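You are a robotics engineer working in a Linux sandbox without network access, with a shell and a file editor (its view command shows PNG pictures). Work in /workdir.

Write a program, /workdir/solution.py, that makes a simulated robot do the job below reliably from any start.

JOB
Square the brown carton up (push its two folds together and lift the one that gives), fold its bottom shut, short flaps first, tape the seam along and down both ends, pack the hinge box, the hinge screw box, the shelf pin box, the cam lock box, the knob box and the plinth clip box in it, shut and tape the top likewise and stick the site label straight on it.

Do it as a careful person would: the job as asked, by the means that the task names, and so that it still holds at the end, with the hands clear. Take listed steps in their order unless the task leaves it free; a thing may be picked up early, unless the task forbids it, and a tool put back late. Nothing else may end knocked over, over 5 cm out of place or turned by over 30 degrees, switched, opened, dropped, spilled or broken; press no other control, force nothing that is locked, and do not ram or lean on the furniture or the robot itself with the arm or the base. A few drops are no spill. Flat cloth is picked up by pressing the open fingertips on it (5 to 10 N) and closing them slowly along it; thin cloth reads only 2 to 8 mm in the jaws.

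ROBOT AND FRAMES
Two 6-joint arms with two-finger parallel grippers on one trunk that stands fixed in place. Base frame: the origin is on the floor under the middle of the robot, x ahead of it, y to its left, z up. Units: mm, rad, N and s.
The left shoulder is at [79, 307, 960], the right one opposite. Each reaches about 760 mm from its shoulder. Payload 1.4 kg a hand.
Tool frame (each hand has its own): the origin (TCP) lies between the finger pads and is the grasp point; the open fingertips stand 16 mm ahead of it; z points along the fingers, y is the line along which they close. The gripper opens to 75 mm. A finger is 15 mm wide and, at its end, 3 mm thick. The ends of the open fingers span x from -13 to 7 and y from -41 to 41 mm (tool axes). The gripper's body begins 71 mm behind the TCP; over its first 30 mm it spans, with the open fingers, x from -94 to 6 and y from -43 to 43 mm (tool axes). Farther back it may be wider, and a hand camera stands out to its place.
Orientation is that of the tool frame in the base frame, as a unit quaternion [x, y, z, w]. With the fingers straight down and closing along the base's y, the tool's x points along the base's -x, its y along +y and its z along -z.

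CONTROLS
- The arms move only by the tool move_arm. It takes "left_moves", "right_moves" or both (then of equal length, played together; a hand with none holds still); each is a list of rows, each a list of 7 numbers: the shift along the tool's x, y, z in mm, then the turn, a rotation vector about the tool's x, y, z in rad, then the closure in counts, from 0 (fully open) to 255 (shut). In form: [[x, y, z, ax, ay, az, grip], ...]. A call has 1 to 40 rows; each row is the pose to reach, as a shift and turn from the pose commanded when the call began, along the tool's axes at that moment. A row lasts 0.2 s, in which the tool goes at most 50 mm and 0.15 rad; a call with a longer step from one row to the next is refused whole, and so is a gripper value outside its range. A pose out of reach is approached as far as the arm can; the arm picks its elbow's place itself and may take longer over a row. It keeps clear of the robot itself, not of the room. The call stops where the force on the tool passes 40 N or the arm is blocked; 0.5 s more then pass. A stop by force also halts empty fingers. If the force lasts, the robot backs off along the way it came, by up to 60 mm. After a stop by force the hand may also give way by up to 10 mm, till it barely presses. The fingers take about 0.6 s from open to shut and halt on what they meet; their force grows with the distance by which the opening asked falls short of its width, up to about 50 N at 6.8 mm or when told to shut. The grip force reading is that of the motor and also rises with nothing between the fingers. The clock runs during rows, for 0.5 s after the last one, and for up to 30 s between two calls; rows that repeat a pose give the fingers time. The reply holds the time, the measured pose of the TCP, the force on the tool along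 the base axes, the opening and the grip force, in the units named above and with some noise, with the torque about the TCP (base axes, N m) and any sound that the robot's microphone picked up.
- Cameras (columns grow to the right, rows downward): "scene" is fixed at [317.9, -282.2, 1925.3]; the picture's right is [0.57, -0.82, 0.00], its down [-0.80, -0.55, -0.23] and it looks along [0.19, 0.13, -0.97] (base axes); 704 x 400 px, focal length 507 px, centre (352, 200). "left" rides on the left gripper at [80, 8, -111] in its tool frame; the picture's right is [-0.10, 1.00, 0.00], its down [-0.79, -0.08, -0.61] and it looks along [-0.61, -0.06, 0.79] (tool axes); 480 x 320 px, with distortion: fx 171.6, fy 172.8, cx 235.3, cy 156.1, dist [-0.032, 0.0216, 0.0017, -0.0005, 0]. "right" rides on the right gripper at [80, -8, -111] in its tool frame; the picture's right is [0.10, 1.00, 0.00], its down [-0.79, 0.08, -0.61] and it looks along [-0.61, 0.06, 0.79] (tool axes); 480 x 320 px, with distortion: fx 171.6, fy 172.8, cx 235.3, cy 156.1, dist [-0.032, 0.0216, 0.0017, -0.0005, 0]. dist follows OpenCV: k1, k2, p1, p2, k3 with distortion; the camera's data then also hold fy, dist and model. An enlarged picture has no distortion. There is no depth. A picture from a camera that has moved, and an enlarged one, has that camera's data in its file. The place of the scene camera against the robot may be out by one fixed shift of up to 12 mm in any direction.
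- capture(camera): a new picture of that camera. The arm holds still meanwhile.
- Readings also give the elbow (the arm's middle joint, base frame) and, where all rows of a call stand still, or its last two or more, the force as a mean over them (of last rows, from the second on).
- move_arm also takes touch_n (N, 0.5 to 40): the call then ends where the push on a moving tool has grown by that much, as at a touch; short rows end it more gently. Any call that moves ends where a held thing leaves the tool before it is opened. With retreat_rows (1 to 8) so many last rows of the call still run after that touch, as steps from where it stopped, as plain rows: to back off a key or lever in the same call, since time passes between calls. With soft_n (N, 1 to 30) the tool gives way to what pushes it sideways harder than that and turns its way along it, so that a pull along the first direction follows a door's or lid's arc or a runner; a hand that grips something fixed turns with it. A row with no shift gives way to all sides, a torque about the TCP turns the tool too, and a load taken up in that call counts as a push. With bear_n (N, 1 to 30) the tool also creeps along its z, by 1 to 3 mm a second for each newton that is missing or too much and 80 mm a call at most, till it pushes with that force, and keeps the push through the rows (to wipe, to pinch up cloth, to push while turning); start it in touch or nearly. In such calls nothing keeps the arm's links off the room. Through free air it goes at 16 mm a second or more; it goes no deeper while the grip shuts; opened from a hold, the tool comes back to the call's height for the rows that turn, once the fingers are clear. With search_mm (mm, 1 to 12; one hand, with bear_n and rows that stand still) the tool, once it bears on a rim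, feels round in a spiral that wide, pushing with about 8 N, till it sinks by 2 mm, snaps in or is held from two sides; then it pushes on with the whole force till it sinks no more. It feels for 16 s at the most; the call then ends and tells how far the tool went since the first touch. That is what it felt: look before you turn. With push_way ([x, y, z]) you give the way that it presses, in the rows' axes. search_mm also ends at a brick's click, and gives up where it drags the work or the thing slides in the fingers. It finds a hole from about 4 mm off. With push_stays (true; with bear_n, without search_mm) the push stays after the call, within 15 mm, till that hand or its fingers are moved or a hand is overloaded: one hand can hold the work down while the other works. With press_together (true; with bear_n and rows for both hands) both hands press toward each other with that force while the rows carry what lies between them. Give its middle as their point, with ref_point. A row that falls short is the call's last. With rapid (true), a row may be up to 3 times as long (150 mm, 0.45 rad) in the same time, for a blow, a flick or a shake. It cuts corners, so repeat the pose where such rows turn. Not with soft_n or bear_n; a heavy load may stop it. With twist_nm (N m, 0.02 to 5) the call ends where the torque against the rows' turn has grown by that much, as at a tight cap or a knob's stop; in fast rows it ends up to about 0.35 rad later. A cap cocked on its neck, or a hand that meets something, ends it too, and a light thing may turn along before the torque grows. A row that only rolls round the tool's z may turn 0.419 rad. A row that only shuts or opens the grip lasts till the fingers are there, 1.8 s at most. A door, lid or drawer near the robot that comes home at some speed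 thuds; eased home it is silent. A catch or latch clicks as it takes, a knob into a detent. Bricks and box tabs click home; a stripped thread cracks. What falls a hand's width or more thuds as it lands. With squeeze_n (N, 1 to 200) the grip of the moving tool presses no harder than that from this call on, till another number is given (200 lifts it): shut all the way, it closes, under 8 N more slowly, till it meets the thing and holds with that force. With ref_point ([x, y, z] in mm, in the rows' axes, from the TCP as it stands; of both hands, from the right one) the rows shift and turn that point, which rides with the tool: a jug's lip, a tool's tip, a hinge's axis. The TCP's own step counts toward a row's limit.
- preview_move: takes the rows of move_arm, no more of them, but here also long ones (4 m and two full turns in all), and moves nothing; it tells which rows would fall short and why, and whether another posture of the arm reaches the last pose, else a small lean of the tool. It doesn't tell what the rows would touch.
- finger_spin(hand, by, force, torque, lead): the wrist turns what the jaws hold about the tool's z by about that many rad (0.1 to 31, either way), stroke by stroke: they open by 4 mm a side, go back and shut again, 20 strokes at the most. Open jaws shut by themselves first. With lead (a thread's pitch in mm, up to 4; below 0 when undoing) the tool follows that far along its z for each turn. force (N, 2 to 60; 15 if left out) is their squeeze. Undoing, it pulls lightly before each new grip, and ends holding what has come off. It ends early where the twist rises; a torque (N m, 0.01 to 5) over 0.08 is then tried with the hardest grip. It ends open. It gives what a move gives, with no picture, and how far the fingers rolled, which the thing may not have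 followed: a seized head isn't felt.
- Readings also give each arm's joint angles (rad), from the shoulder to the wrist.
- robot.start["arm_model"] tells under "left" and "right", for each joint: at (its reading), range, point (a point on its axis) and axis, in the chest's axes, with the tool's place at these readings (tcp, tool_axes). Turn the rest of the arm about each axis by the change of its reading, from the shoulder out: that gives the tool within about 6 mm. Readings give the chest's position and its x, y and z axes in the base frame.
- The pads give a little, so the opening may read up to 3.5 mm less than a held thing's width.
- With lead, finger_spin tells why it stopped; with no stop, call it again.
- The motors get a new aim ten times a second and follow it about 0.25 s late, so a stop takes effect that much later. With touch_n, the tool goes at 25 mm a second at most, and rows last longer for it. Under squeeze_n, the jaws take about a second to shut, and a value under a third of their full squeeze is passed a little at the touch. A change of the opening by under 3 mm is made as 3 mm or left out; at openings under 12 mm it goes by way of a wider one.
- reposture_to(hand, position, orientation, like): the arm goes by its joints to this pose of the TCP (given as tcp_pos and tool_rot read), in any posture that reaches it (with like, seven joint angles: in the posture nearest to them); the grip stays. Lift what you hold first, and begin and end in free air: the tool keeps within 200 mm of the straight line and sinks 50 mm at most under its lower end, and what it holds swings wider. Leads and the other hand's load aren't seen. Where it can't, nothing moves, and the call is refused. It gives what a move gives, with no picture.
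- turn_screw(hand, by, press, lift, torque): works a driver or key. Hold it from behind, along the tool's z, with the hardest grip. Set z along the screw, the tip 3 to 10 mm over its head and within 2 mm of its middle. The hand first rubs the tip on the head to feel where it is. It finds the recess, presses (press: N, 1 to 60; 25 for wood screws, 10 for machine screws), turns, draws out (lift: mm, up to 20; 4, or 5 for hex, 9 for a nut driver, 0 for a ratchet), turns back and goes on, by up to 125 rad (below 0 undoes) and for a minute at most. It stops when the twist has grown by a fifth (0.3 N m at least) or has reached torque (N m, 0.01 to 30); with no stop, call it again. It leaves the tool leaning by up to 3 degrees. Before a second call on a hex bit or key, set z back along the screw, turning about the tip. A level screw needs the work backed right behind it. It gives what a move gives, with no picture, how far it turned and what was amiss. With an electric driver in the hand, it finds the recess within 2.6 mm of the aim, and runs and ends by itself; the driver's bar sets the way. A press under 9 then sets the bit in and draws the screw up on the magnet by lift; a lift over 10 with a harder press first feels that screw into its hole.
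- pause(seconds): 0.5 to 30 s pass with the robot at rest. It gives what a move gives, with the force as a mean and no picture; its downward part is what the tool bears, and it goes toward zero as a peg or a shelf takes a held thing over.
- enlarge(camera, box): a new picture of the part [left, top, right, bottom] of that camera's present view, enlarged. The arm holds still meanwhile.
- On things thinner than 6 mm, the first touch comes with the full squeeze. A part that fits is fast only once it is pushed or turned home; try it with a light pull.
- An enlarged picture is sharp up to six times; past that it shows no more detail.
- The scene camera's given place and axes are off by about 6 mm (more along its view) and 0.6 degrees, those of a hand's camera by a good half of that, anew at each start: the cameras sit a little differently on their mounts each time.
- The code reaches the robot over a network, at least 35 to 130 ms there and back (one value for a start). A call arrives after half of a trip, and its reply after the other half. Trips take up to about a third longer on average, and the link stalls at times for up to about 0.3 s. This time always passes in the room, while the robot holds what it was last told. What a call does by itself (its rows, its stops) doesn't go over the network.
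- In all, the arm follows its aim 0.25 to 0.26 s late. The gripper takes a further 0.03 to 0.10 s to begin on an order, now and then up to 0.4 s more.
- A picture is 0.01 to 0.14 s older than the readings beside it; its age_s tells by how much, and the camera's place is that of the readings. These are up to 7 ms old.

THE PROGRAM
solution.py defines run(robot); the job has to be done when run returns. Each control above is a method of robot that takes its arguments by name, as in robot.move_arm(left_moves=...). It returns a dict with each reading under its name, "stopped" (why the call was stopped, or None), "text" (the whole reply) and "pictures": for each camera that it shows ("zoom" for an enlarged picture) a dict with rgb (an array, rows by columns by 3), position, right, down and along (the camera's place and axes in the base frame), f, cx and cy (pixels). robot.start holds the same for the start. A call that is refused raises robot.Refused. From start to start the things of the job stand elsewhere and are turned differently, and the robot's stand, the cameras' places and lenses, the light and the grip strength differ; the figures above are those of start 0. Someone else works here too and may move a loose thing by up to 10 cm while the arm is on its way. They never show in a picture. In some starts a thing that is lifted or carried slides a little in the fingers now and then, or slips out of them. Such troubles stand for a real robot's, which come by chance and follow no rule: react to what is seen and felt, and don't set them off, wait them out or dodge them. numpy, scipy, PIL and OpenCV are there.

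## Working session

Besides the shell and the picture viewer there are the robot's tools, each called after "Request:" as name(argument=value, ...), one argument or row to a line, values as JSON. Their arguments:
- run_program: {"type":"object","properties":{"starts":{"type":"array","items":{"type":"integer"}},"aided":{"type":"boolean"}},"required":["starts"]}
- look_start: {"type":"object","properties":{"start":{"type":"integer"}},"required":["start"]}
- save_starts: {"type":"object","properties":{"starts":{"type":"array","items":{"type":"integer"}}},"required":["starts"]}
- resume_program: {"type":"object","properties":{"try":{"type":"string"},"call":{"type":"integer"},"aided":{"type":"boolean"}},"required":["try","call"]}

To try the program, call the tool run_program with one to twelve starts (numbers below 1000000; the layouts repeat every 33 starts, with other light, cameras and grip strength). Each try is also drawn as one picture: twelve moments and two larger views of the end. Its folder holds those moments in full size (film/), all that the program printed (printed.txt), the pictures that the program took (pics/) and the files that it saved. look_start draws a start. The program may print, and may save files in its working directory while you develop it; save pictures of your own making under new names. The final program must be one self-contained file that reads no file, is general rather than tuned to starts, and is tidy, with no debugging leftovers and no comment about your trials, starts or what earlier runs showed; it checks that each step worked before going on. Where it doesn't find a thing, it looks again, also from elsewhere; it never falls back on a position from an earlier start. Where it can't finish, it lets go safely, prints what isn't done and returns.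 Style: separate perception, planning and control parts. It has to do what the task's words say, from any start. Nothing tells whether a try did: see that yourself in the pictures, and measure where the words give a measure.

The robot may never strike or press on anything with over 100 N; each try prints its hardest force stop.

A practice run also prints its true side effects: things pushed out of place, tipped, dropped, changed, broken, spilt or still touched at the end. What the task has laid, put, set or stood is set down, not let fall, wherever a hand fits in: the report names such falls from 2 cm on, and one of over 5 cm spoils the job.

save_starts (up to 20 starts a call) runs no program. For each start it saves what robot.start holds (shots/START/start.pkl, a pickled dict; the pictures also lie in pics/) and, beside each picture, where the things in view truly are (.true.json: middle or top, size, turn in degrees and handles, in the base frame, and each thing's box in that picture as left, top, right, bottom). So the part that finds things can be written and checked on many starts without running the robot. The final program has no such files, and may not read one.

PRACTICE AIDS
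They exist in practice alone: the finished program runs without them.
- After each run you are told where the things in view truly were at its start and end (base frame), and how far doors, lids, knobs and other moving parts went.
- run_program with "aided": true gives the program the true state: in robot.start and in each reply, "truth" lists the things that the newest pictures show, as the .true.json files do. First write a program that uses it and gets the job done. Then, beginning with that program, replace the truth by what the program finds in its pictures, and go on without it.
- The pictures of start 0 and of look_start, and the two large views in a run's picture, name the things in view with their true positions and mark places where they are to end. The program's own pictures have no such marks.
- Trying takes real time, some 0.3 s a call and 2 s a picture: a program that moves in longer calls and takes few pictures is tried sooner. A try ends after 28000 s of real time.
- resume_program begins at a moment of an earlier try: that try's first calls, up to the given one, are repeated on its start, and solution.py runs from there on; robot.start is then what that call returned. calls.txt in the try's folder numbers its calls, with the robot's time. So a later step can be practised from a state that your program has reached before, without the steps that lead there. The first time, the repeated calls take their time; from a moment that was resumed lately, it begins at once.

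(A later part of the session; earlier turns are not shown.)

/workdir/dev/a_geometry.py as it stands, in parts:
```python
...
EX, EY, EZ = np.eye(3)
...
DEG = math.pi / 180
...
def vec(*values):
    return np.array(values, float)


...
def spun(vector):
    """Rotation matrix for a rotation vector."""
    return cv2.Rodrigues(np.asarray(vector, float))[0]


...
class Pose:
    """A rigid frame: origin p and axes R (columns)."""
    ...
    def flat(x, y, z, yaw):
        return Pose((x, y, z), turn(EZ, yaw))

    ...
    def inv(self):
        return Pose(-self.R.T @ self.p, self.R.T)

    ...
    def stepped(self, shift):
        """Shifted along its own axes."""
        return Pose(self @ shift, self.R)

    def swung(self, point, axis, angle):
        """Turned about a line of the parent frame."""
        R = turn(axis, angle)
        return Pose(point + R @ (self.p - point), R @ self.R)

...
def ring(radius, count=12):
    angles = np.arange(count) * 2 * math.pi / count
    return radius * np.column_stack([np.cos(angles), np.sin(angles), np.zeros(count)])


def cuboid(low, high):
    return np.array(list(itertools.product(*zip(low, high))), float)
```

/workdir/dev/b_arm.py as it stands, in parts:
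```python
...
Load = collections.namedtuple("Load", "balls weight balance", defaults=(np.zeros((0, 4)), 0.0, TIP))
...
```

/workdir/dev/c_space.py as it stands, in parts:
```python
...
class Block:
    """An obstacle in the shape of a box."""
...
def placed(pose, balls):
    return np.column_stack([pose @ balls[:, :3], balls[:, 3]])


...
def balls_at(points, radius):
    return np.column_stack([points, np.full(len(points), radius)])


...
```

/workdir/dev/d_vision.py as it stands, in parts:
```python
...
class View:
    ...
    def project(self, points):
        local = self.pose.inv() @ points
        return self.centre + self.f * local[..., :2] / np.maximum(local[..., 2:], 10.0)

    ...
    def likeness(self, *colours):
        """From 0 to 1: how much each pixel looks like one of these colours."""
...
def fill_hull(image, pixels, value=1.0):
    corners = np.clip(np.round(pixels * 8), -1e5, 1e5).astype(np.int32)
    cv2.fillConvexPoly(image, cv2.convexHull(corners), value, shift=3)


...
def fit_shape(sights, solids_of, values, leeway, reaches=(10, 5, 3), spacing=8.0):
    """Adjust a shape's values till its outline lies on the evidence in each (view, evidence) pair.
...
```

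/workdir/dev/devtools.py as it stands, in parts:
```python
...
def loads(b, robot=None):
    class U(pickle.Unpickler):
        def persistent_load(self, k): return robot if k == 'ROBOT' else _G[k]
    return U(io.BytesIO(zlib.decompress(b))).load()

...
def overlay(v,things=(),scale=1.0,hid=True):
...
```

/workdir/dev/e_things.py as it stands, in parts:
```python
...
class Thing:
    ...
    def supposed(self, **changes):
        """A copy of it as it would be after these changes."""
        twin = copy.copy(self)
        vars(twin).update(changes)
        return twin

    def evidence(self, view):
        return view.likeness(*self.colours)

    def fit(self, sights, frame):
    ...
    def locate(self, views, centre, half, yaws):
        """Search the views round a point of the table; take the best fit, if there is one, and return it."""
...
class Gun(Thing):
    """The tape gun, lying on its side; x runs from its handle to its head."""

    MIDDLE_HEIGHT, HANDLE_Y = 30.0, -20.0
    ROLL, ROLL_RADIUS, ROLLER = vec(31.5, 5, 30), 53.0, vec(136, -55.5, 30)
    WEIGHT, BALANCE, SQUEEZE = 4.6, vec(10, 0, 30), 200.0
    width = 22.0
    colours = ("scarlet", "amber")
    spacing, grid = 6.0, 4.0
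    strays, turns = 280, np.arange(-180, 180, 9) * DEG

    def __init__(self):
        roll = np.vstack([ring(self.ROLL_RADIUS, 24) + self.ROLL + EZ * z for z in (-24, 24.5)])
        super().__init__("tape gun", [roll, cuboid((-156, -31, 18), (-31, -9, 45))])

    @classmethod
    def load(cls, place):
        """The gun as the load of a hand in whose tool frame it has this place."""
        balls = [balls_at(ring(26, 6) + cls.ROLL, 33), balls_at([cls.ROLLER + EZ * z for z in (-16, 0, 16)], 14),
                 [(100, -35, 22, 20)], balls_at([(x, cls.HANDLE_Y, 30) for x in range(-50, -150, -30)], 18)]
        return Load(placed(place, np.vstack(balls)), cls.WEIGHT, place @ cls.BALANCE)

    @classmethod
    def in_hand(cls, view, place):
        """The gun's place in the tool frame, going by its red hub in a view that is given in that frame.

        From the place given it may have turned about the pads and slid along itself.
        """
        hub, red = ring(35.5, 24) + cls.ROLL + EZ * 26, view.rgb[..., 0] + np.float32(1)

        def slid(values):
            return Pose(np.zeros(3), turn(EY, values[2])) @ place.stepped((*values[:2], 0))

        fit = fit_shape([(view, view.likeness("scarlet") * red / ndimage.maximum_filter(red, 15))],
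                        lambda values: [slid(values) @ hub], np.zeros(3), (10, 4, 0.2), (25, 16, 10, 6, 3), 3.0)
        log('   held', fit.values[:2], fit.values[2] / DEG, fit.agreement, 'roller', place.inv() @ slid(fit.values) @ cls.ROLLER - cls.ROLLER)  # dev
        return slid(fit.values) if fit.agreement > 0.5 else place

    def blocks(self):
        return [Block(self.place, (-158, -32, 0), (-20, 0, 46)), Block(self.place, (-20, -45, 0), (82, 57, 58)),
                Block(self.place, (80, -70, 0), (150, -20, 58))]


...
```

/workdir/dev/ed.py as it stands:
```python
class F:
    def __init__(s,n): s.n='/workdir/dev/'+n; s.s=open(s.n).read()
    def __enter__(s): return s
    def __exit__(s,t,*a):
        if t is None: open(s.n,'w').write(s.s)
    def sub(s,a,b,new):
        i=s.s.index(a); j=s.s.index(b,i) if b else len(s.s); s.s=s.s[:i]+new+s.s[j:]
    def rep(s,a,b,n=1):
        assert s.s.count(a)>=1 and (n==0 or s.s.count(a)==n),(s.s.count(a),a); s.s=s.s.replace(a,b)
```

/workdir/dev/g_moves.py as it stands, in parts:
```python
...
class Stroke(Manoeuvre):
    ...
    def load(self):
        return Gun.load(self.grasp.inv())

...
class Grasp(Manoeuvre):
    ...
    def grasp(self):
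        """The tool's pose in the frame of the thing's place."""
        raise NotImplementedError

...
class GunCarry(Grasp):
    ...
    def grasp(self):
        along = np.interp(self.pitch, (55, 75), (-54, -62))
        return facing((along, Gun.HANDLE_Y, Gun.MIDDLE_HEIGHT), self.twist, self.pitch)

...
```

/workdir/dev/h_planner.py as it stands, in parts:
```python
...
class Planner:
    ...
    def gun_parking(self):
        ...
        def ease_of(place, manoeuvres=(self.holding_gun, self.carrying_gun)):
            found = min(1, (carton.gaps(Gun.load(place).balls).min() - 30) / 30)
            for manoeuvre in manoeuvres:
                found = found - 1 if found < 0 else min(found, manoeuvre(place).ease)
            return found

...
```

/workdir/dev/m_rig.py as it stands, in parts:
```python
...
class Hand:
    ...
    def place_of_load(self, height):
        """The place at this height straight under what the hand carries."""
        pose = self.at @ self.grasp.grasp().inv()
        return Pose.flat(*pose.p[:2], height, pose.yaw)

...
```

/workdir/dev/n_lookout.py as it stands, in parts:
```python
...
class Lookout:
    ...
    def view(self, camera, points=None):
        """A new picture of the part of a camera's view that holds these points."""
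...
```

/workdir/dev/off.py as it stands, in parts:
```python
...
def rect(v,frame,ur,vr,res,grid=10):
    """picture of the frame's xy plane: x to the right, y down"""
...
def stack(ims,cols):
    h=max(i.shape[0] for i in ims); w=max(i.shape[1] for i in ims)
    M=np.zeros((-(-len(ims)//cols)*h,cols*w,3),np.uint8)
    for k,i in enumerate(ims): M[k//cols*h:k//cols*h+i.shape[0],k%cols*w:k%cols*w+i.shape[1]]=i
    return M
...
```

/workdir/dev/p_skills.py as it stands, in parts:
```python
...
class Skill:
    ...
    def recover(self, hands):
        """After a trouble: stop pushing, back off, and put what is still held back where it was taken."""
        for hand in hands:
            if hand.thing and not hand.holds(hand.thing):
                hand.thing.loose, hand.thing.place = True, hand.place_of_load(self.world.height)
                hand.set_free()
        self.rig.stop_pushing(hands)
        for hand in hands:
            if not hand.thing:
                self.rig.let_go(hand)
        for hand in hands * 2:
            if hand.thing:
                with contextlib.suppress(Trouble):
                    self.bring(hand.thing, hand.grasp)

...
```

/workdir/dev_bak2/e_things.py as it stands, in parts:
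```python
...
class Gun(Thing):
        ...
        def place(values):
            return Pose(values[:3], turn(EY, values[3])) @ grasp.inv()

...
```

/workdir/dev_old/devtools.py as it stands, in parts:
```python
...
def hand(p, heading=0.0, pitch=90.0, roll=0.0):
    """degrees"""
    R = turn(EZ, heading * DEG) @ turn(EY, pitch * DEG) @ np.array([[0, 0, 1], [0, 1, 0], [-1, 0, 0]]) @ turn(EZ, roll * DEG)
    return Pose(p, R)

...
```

View /tmp/m.png

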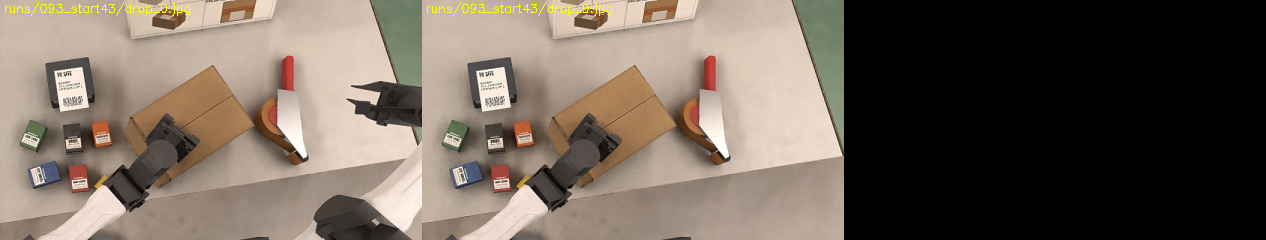

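```bash
cd /workdir/dev; grep -n "Gun\.load\|gun\.load\|thing\.load\|other_states" *.py | grep -v devtools | cut -c1-150; cat > /tmp/e.py <<'E'
exec(open('/workdir/dev/ed.py').read())
with F('e_things.py') as f:
    f.rep('''    """The tape gun, lying on its side; x runs from its handle to its head."""
''','''    """The tape gun, lying on its plate; x runs from its handle to its head.

    After a fall it may lie flipped about its handle, with the plate hiding a part of the roll.
    """
''')
    f.sub('''    strays, turns = 280''','''    @classmethod
    def in_hand''','''    strays, turns = 280, np.arange(-180, 180, 9) * DEG
    flipped = False

    def __init__(self):
        super().__init__("tape gun")

    def own_frame(self, place):
        return place @ Pose().swung(vec(0, self.HANDLE_Y, self.MIDDLE_HEIGHT), EX, math.pi * self.flipped)

    def solids(self):
        roll = np.vstack([ring(self.ROLL_RADIUS, 24) + self.ROLL + EZ * z for z in (-24, 24.5)])
        parts = roll[roll[:, 1] > -12] if self.flipped else roll, cuboid((-156, -31, 18), (-31, -9, 45))
        return [self.own_frame(Pose()) @ part for part in parts]

    def fell(self, place):
        super().fell(place)
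        self.other_states = [self.supposed(flipped=not self.flipped)]

    def load(self, place):
        """The gun as the load of a hand in whose tool frame it has this place."""
        frame = self.own_frame(place)
        balls = [balls_at(ring(26, 6) + self.ROLL, 33), balls_at([self.ROLLER + EZ * z for z in (-16, 0, 16)], 14),
                 [(100, -35, 22, 20)], balls_at([(x, self.HANDLE_Y, 30) for x in range(-50, -150, -30)], 18)]
        return Load(placed(frame, np.vstack(balls)), self.WEIGHT, frame @ self.BALANCE)

''')
    f.rep('''        return [Block(self.place, (-158, -32, 0), (-20, 0, 46)), Block(self.place, (-20, -45, 0), (82, 57, 58)),
                Block(self.place, (80, -70, 0), (150, -20, 58))]''','''        frame = self.own_frame(self.place)
        return [Block(frame, (-158, -32, 0), (-20, 0, 46)), Block(frame, (-20, -45, 0), (82, 57, 58)),
                Block(frame, (80, -70, 0), (150, -20, 58))]''')
    f.rep('''    def evidence(self, view):
        return view.likeness(*self.colours)
''','''    def fell(self, place):
        """It has got out of a hand, and lies at about this place."""
        self.loose, self.place = True, place

    def evidence(self, view):
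        return view.likeness(*self.colours)
''')
with F('g_moves.py') as f: f.rep("Gun.load(self.grasp.inv())","Gun().load(self.grasp.inv())")
with F('h_planner.py') as f: f.rep("Gun.load(place)","world.gun.load(place)")
with F('p_skills.py') as f: f.rep("hand.thing.loose, hand.thing.place = True, hand.place_of_load(self.world.height)","hand.thing.fell(hand.place_of_load(self.world.height))")
E
python3 /tmp/e.py; cat > /tmp/t.py <<'E'
exec(open('/workdir/dev/off.py').read())
ims=[]
for f in sys.argv[1:]:
    t,V=loads(open(f'/workdir/runs/{f}.pkl','rb').read()); print(f)
    for fl in (False,True):
        g=t.supposed(flipped=fl); g.locate(V,t.place.p,(320,320),g.turns)
    ims.append(np.hstack([overlay(v,[g],260/v.size[1]) for v in V if v.camera!='left']))
cv2.imwrite('/tmp/m.png',stack(ims,2))
E
OMP_NUM_THREADS=1 python3 /tmp/t.py 092_start43/saw_0214 092_start43/saw_0222 093_start43/saw_0215 093_start43/saw_0220 093_start43/saw_0224 085_start18/saw_0372 085_start18/saw_0381 093_start43/saw_0197
```

```text
e_things.py:16:    loose, taken_from, other_states = True, None, ()
e_things.py:99:    def other_states(self):
g_moves.py:414:        return Gun.load(self.grasp.inv())
h_planner.py:91:        balls = gun.load(goal).balls
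h_planner.py:106:            found = min(self.carrying_gun(place).ease, later.room_round(gun.load(place).balls, gun) / 15)
h_planner.py:133:            found = min(1, (carton.gaps(Gun.load(place).balls).min() - 30) / 30)
m_rig.py:24:        self.thing, self.grasp, self.load, self.busy = thing, grasp, thing.load(grasp.grasp().inv()), True
n_lookout.py:88:            states = [state.supposed() for state in (thing, *thing.other_states)]
n_lookout.py:99:                vars(thing).update(vars(best), other_states=())
p_skills.py:143:        self.carton.other_states = [self.carton.opened(spread * DEG, 0) for spread in (2, 20, 40, 65, 90)]
p_skills.py:224:        self.carton.other_states = [self.carton.supposed(lying=False, place=plan.frame.stepped(plan.landing))]
p_skills.py:251:        vars(self.carton).update(vars(state), other_states=(self.carton.supposed(),))
p_skills.py:277:        vars(self.carton).update(doubt=doubt, other_states=(self.carton.supposed(flaps=sprung, doubt=doubt),))
092_start43/saw_0214
  saw tape gun by sl [0.08, 0.24, np.float64(2.8)] at 594,-795/114 moved 20,-305/163.9
  saw tape gun by sl [0.07, 0.16] at 858,-533/-117 moved 284,-43/-67.0
092_start43/saw_0222
  saw tape gun by srl [0.28, 0.62] at 556,-831/-22 moved -18,-340/28.2
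  saw tape gun by srl [0.28, 0.38] at 509,-788/25 moved -65,-297/75.1
093_start43/saw_0215
  saw tape gun by srl [0.14, 0.24] at 478,-593/142 moved 18,-30/73.0
  saw tape gun by srl [0.32, 0.34] at 466,-630/163 moved 6,-67/93.1
093_start43/saw_0220
  saw tape gun by srl [0.11, 0.14, np.float64(6.7)] at 503,-502/-159 moved 43,60/-228.5
  saw tape gun by srl [0.23, 0.33] at 462,-629/163 moved 2,-66/93.8
093_start43/saw_0224
  saw tape gun by srl [0.11, 0.3, np.float64(2.0)] at 482,-481/31 moved 22,82/-38.6
  saw tape gun by srl [0.22, 0.32] at 463,-630/163 moved 3,-67/94.0
085_start18/saw_0372
  saw tape gun by srl [0.08, 0.35, np.float64(1.6)] at 375,-801/162 moved -92,-153/145.2
  saw tape gun by srl [0.1, 0.35, np.float64(1.8)] at 370,-829/173 moved -97,-181/156.6
085_start18/saw_0381
  saw tape gun by srl [0.25, 0.12, np.float64(3.4)] at 437,-843/-36 moved -30,-194/-52.6
  saw tape gun by srl [0.36, 0.54] at 483,-817/-18 moved 16,-168/-34.1
093_start43/saw_0197
  saw tape gun by srl [0.42, 0.83] at 411,-612/35 moved 0,0/0.1
  saw tape gun by srl [0.3, 0.39] at 412,-613/35 moved 1,-1/-0.2
```

View /tmp/m.png

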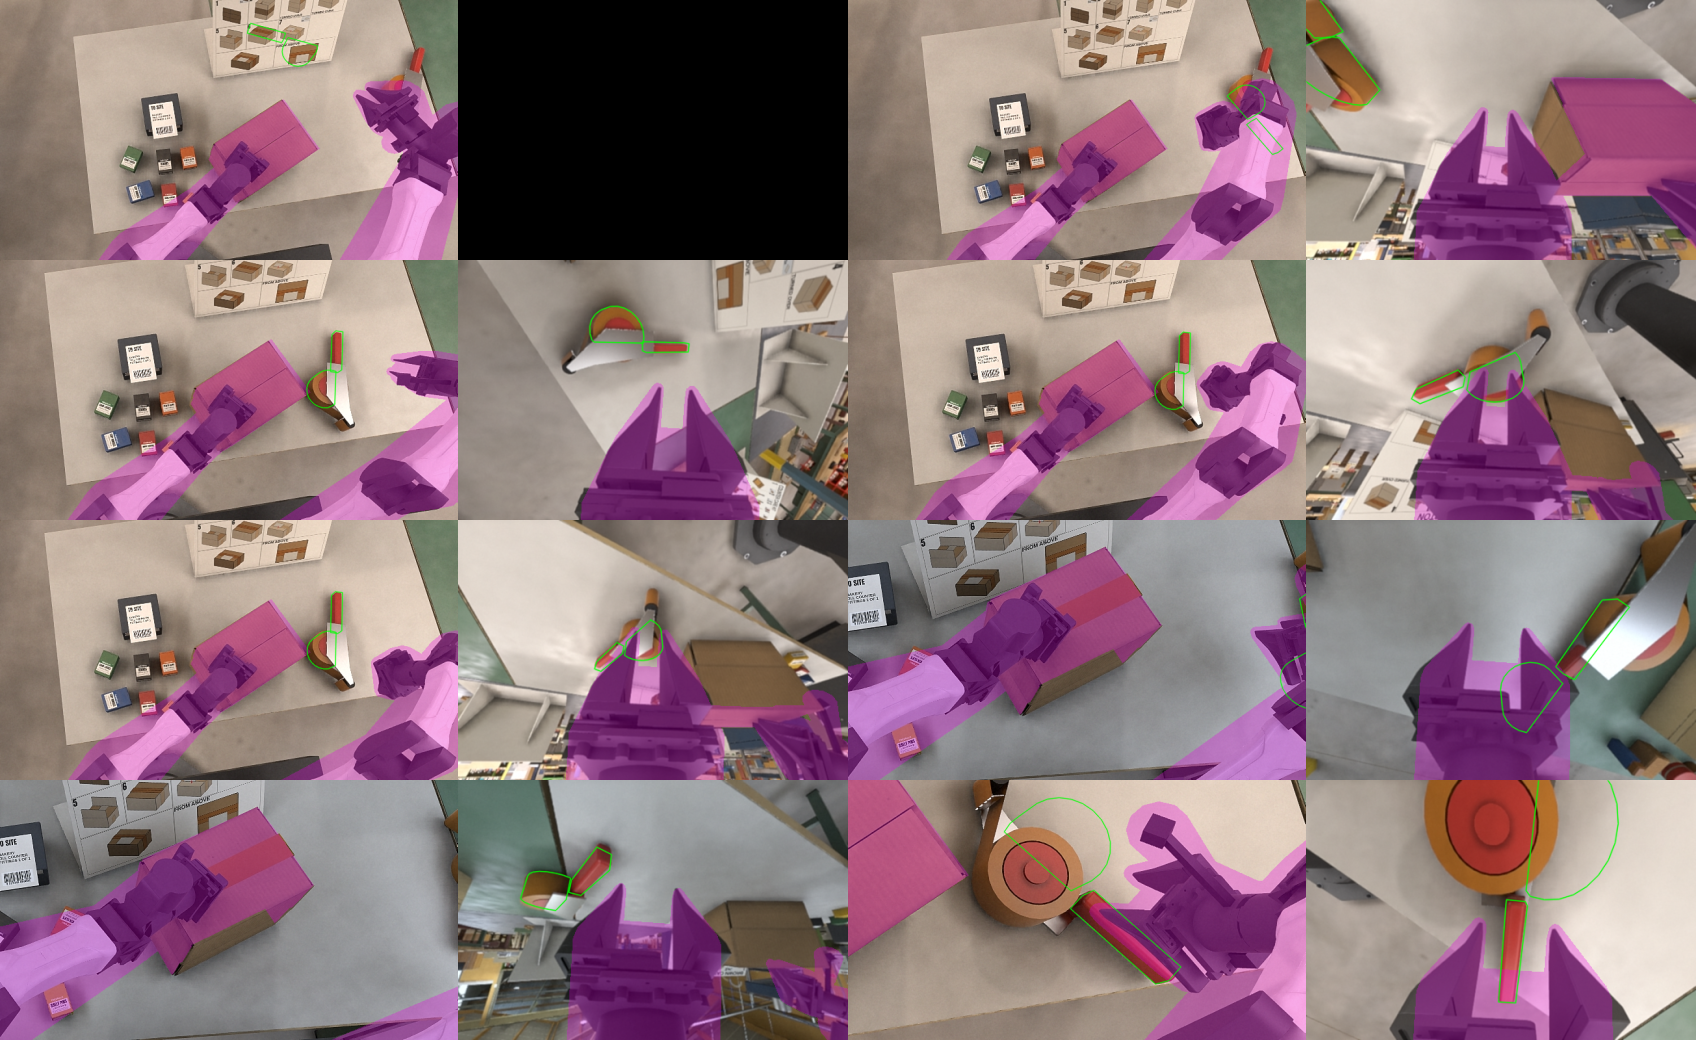

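```bash
cd /workdir/dev; sed -n '/^def fit_shape/,$p' d_vision.py; cat > /tmp/t.py <<'E'
exec(open('/workdir/dev/off.py').read())
V=[]
for f in ('0215','0220','0224'):
    t,W=loads(open(f'/workdir/runs/093_start43/saw_{f}.pkl','rb').read()); V+=[v for v in W if v.camera=='right']
t,W=loads(open(f'/workdir/runs/093_start43/saw_0212.pkl','rb').read()); V+=W[:2]
g=t.supposed(flipped=True); P=g.own_frame(Pose.flat(464,-630,741,163*DEG)); S=Gun().solids()
PL=np.array([(x,y,z) for x,y in ((-62,-2),(-62,-52),(140,-72),(140,-45),(50,0)) for z in (-6,6)],float)
def pose(v): return P@Pose(v[:3],spun(v[3:]))
v0=np.zeros(6)
for it in range(2):
    sights=[]
    for v in V:
        w=copy.copy(v); w.hidden=v.hidden.copy(); fill_hull(w.hidden,w.project(pose(v0)@PL)); sights.append((w,g.evidence(w)))
    fit=fit_shape(sights,lambda v:[pose(v)@s for s in S],v0,(20,20,10,.2,.2,.2),spacing=4); v0=fit.values; print(v0[:3],v0[3:]/DEG,fit.agreement)
Q=pose(v0)
cv2.imwrite('/tmp/m.png',stack([rect(v,Q.stepped((0,0,2)),(-170,170),(-100,80),0.6) for v in (V[0],V[1],V[3],V[2])],2))
E
OMP_NUM_THREADS=1 python3 /tmp/t.py
```

```text
def fit_shape(sights, solids_of, values, leeway, reaches=(10, 5, 3), spacing=8.0):
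    """Adjust a shape's values till its outline lies on the evidence in each (view, evidence) pair.

    The fit tells the share of the visible outline that agrees, and how well each value is known.
    """
    start = values = np.array(values, float)
    leeway = np.array(leeway, float)
    for reach in reaches:
        solids = solids_of(values)
        marks = [Marks(view, evidence, solids, reach, spacing) for view, evidence in sights]

        def misses(trial):
            corners = np.vstack(solids_of(trial))
            return np.concatenate([mark.misses(corners) for mark in marks])

        missed = misses(values)
        slopes = np.column_stack([misses(values + nudge) - missed for nudge in np.diag(leeway) / 100]) * 100
        step, knowledge = robust_step(slopes, missed, (values - start) / leeway, max(1.0, reach / 4))
        values = values + step * leeway
    agreeing = np.sum(np.abs(misses(values)) < 2.5) / max(sum(len(mark.strong) for mark in marks), 12)
    return Fit(values, agreeing, np.sqrt(np.diag(np.linalg.inv(knowledge))) * leeway)


def robust_step(slopes, misses, strays, tolerance):
    """The step that removes the misses, outliers aside, and keeps the values near their prior."""
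    step = np.zeros(len(strays))
    for widening in (4, 2, 1, 1):
        weights = 0.25 / (1 + ((misses + slopes @ step) / (tolerance * widening)) ** 2)
        knowledge = slopes.T @ (slopes * weights[:, None]) + np.eye(len(step))
        step = -np.linalg.solve(knowledge, slopes.T @ (weights * misses) + strays)
    return step, knowledge
[-5.1  1.4  1.8] [4.2 4.7 0.9] 0.6048387096774194
[-5.   1.4  1.6] [4.1 4.7 0.9] 0.6036745406824147
```

View /tmp/m.png

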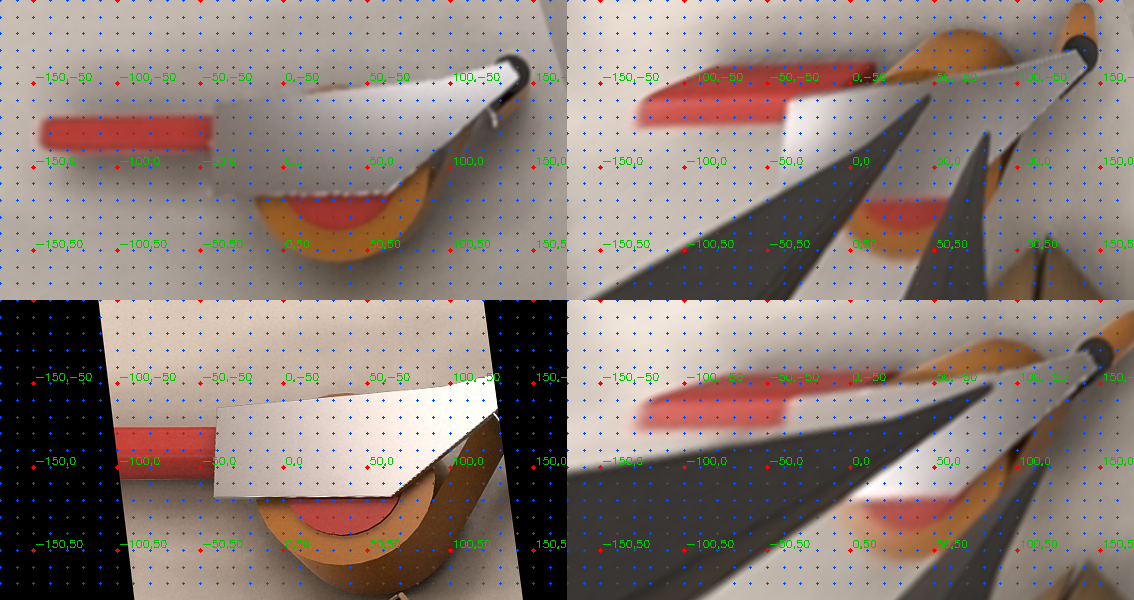

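```bash
cd /workdir/dev; ls -la; wc -l [a-z]_*.py; cat z_job.py
```

```text
total 312
drwxr-xr-x  3 agent agent  4096 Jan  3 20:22 .
drwxr-xr-x 13 agent agent  4096 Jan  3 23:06 ..
-rw-r--r--  1 agent agent  4231 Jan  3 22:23 a_geometry.py
-rw-r--r--  1 agent agent  7249 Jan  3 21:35 b_arm.py
-rw-r--r--  1 agent agent   505 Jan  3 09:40 build.py
-rw-r--r--  1 agent agent  6851 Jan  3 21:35 c_space.py
-rw-r--r--  1 agent agent 11538 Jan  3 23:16 d_vision.py
-rw-r--r--  1 agent agent  6624 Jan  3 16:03 devtools.py
-rw-r--r--  1 agent agent  3012 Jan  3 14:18 dry.py
-rw-r--r--  1 agent agent 22798 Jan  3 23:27 e_things.py
-rw-r--r--  1 agent agent   413 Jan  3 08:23 ed.py
drwxr-xr-x  2 agent agent  4096 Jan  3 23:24 exp
-rw-r--r--  1 agent agent  5539 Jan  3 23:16 f_calibration.py
-rw-r--r--  1 agent agent 24991 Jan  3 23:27 g_moves.py
-rw-r--r--  1 agent agent 16898 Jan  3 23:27 h_planner.py
-rwxr-xr-x  1 agent agent   194 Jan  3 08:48 l.sh
-rwxr-xr-x  1 agent agent   320 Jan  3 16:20 l2.sh
-rw-r--r--  1 agent agent  1546 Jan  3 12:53 lay_check.py
-rw-r--r--  1 agent agent 16285 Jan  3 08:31 layouts.pkl
-rwxr-xr-x  1 agent agent   175 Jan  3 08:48 m.sh
-rw-r--r--  1 agent agent  9922 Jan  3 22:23 m_rig.py
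-rw-r--r--  1 agent agent  2214 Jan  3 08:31 mklay.py
-rw-r--r--  1 agent agent 12187 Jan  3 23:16 n_lookout.py
-rw-r--r--  1 agent agent  3109 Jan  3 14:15 off.py
-rw-r--r--  1 agent agent   898 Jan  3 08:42 p1.py
-rw-r--r--  1 agent agent  1439 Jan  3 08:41 p2.py
-rw-r--r--  1 agent agent   531 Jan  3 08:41 p3.py
-rw-r--r--  1 agent agent 31087 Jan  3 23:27 p_skills.py
-rw-r--r--  1 agent agent  1236 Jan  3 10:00 q1.py
-rw-r--r--  1 agent agent  1178 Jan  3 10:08 q2.py
-rw-r--r--  1 agent agent  1623 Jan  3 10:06 q3.py
-rw-r--r--  1 agent agent  1549 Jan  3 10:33 q4.py
-rw-r--r--  1 agent agent   632 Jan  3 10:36 q5.py
-rw-r--r--  1 agent agent  3405 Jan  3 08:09 s1.py
-rwxr-xr-x  1 agent agent   212 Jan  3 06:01 show.sh
-rw-r--r--  1 agent agent  1128 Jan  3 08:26 t.py
-rw-r--r--  1 agent agent  1198 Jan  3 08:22 t2.py
-rw-r--r--  1 agent agent  1934 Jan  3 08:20 t3.py
-rw-r--r--  1 agent agent  1398 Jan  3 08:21 t4.py
-rw-r--r--  1 agent agent   827 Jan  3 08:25 t5.py
-rw-r--r--  1 agent agent  4146 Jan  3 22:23 z_job.py
   140 a_geometry.py
   143 b_arm.py
   158 c_space.py
   222 d_vision.py
   483 e_things.py
    94 f_calibration.py
   615 g_moves.py
   314 h_planner.py
   206 m_rig.py
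   210 n_lookout.py
   600 p_skills.py
    88 z_job.py
  3273 total


# ======================================================================================
# The job
# ======================================================================================

class Job:
    """Does the steps in their order, each until it has worked."""

    def __init__(self, robot):
        self.rig, self.world = Rig(robot), World()
        self.eyes = Lookout(self.rig, self.world)
        self.planner = Planner({side: hand.arm for side, hand in self.rig.hands.items()}, self.world)
        self.equip()  # dev
    def equip(self):  # dev
        self.squarer, self.turner, self.taper = Squarer(self), Turner(self), Taper(self)
        self.folder, self.packer, self.labeller = Folder(self), Packer(self), Labeller(self)

    def persist(self, step, look_again=None, attempts=4):
        """Do a step; after a trouble let go, look again and have another go."""
        hands = [hand for hand in self.rig.hands.values() if not hand.busy]
        for left in reversed(range(attempts)):
            try:
                return step()
            except Trouble as trouble:
                log('TROUBLE', self.rig.robot.n, trouble); peek()  # dev
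                Skill(self).recover(hands)
                if not left or any(hand.thing and not hand.holds(hand.thing) for hand in self.rig.hands.values()):
                    raise
                print(f"Trying again, since {trouble}.")
                if isinstance(trouble, Barred):
                    self.eyes.clear_away([hand for hand in hands if not hand.busy])
                if look_again:
                    look_again()

    def seal(self):
        self.turner.straighten()
        self.folder.shut()
        self.taper.tape()

    def withdraw(self):
        self.eyes.clear_away(self.rig.hands.values())

    def steps(self):
        """For each step: what it is for, the step, how to look again after a trouble, and how often to try."""
        turner, folder, taper = self.turner, self.folder, self.taper
        carton, gun, label = (functools.partial(self.eyes.find, thing)
                              for thing in (self.world.carton, self.world.gun, self.world.label))

        def closing(end):
            steps = turner.straighten, folder.bend_short_flaps, folder.tuck_left_flap, folder.crease_far_flap
            return [*((f"fold the {end}", step, folder.look_again, 3) for step in steps),
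                    (f"tape the {end}", self.seal, folder.look_again, 4)]

        return [("find the things", self.eyes.survey, None, 2),
                ("square the carton up", self.squarer.square, self.squarer.look_again, 7),
                ("stand the carton up", turner.stand_up, carton, 4),
                ("lay the tape gun ready", taper.park_gun, gun, 4),
                *closing("bottom"),
                *(("turn the carton over", step, carton, 4)
                  for step in (turner.lay_down, turner.stand_up, turner.straighten)),
                ("pack the boxes", self.packer.pack, None, 1),
                *closing("top"),
                ("put the tape gun back", taper.return_gun, gun, 4),
                ("stick the label on", self.labeller.stick, label, 3),
                ("smooth the label down", self.labeller.smooth, carton, 3),
                ("take the hands away", self.withdraw, None, 2)]

    def run(self):
        steps = self.steps()
        for done, (_, *step) in enumerate(steps):
            if not dev_step(self, done, step[0]): continue  # dev
            try:
                self.persist(*step)
            except Exception as trouble:
                log('GAVE UP', self.rig.robot.n, trouble if isinstance(trouble, Trouble) else traceback.format_exc())  # dev
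                with contextlib.suppress(Trouble):
                    Skill(self).give_up()
                    self.withdraw()
                undone = dict.fromkeys(purpose for purpose, *_ in steps[done:])
                print(f"Stopped, since {trouble}. Not done: {', '.join(undone)}.")
                return
        print("The carton is packed, taped and labelled.")


def run(robot):
    return begin(robot).run()  # dev
    Job(robot).run()
```

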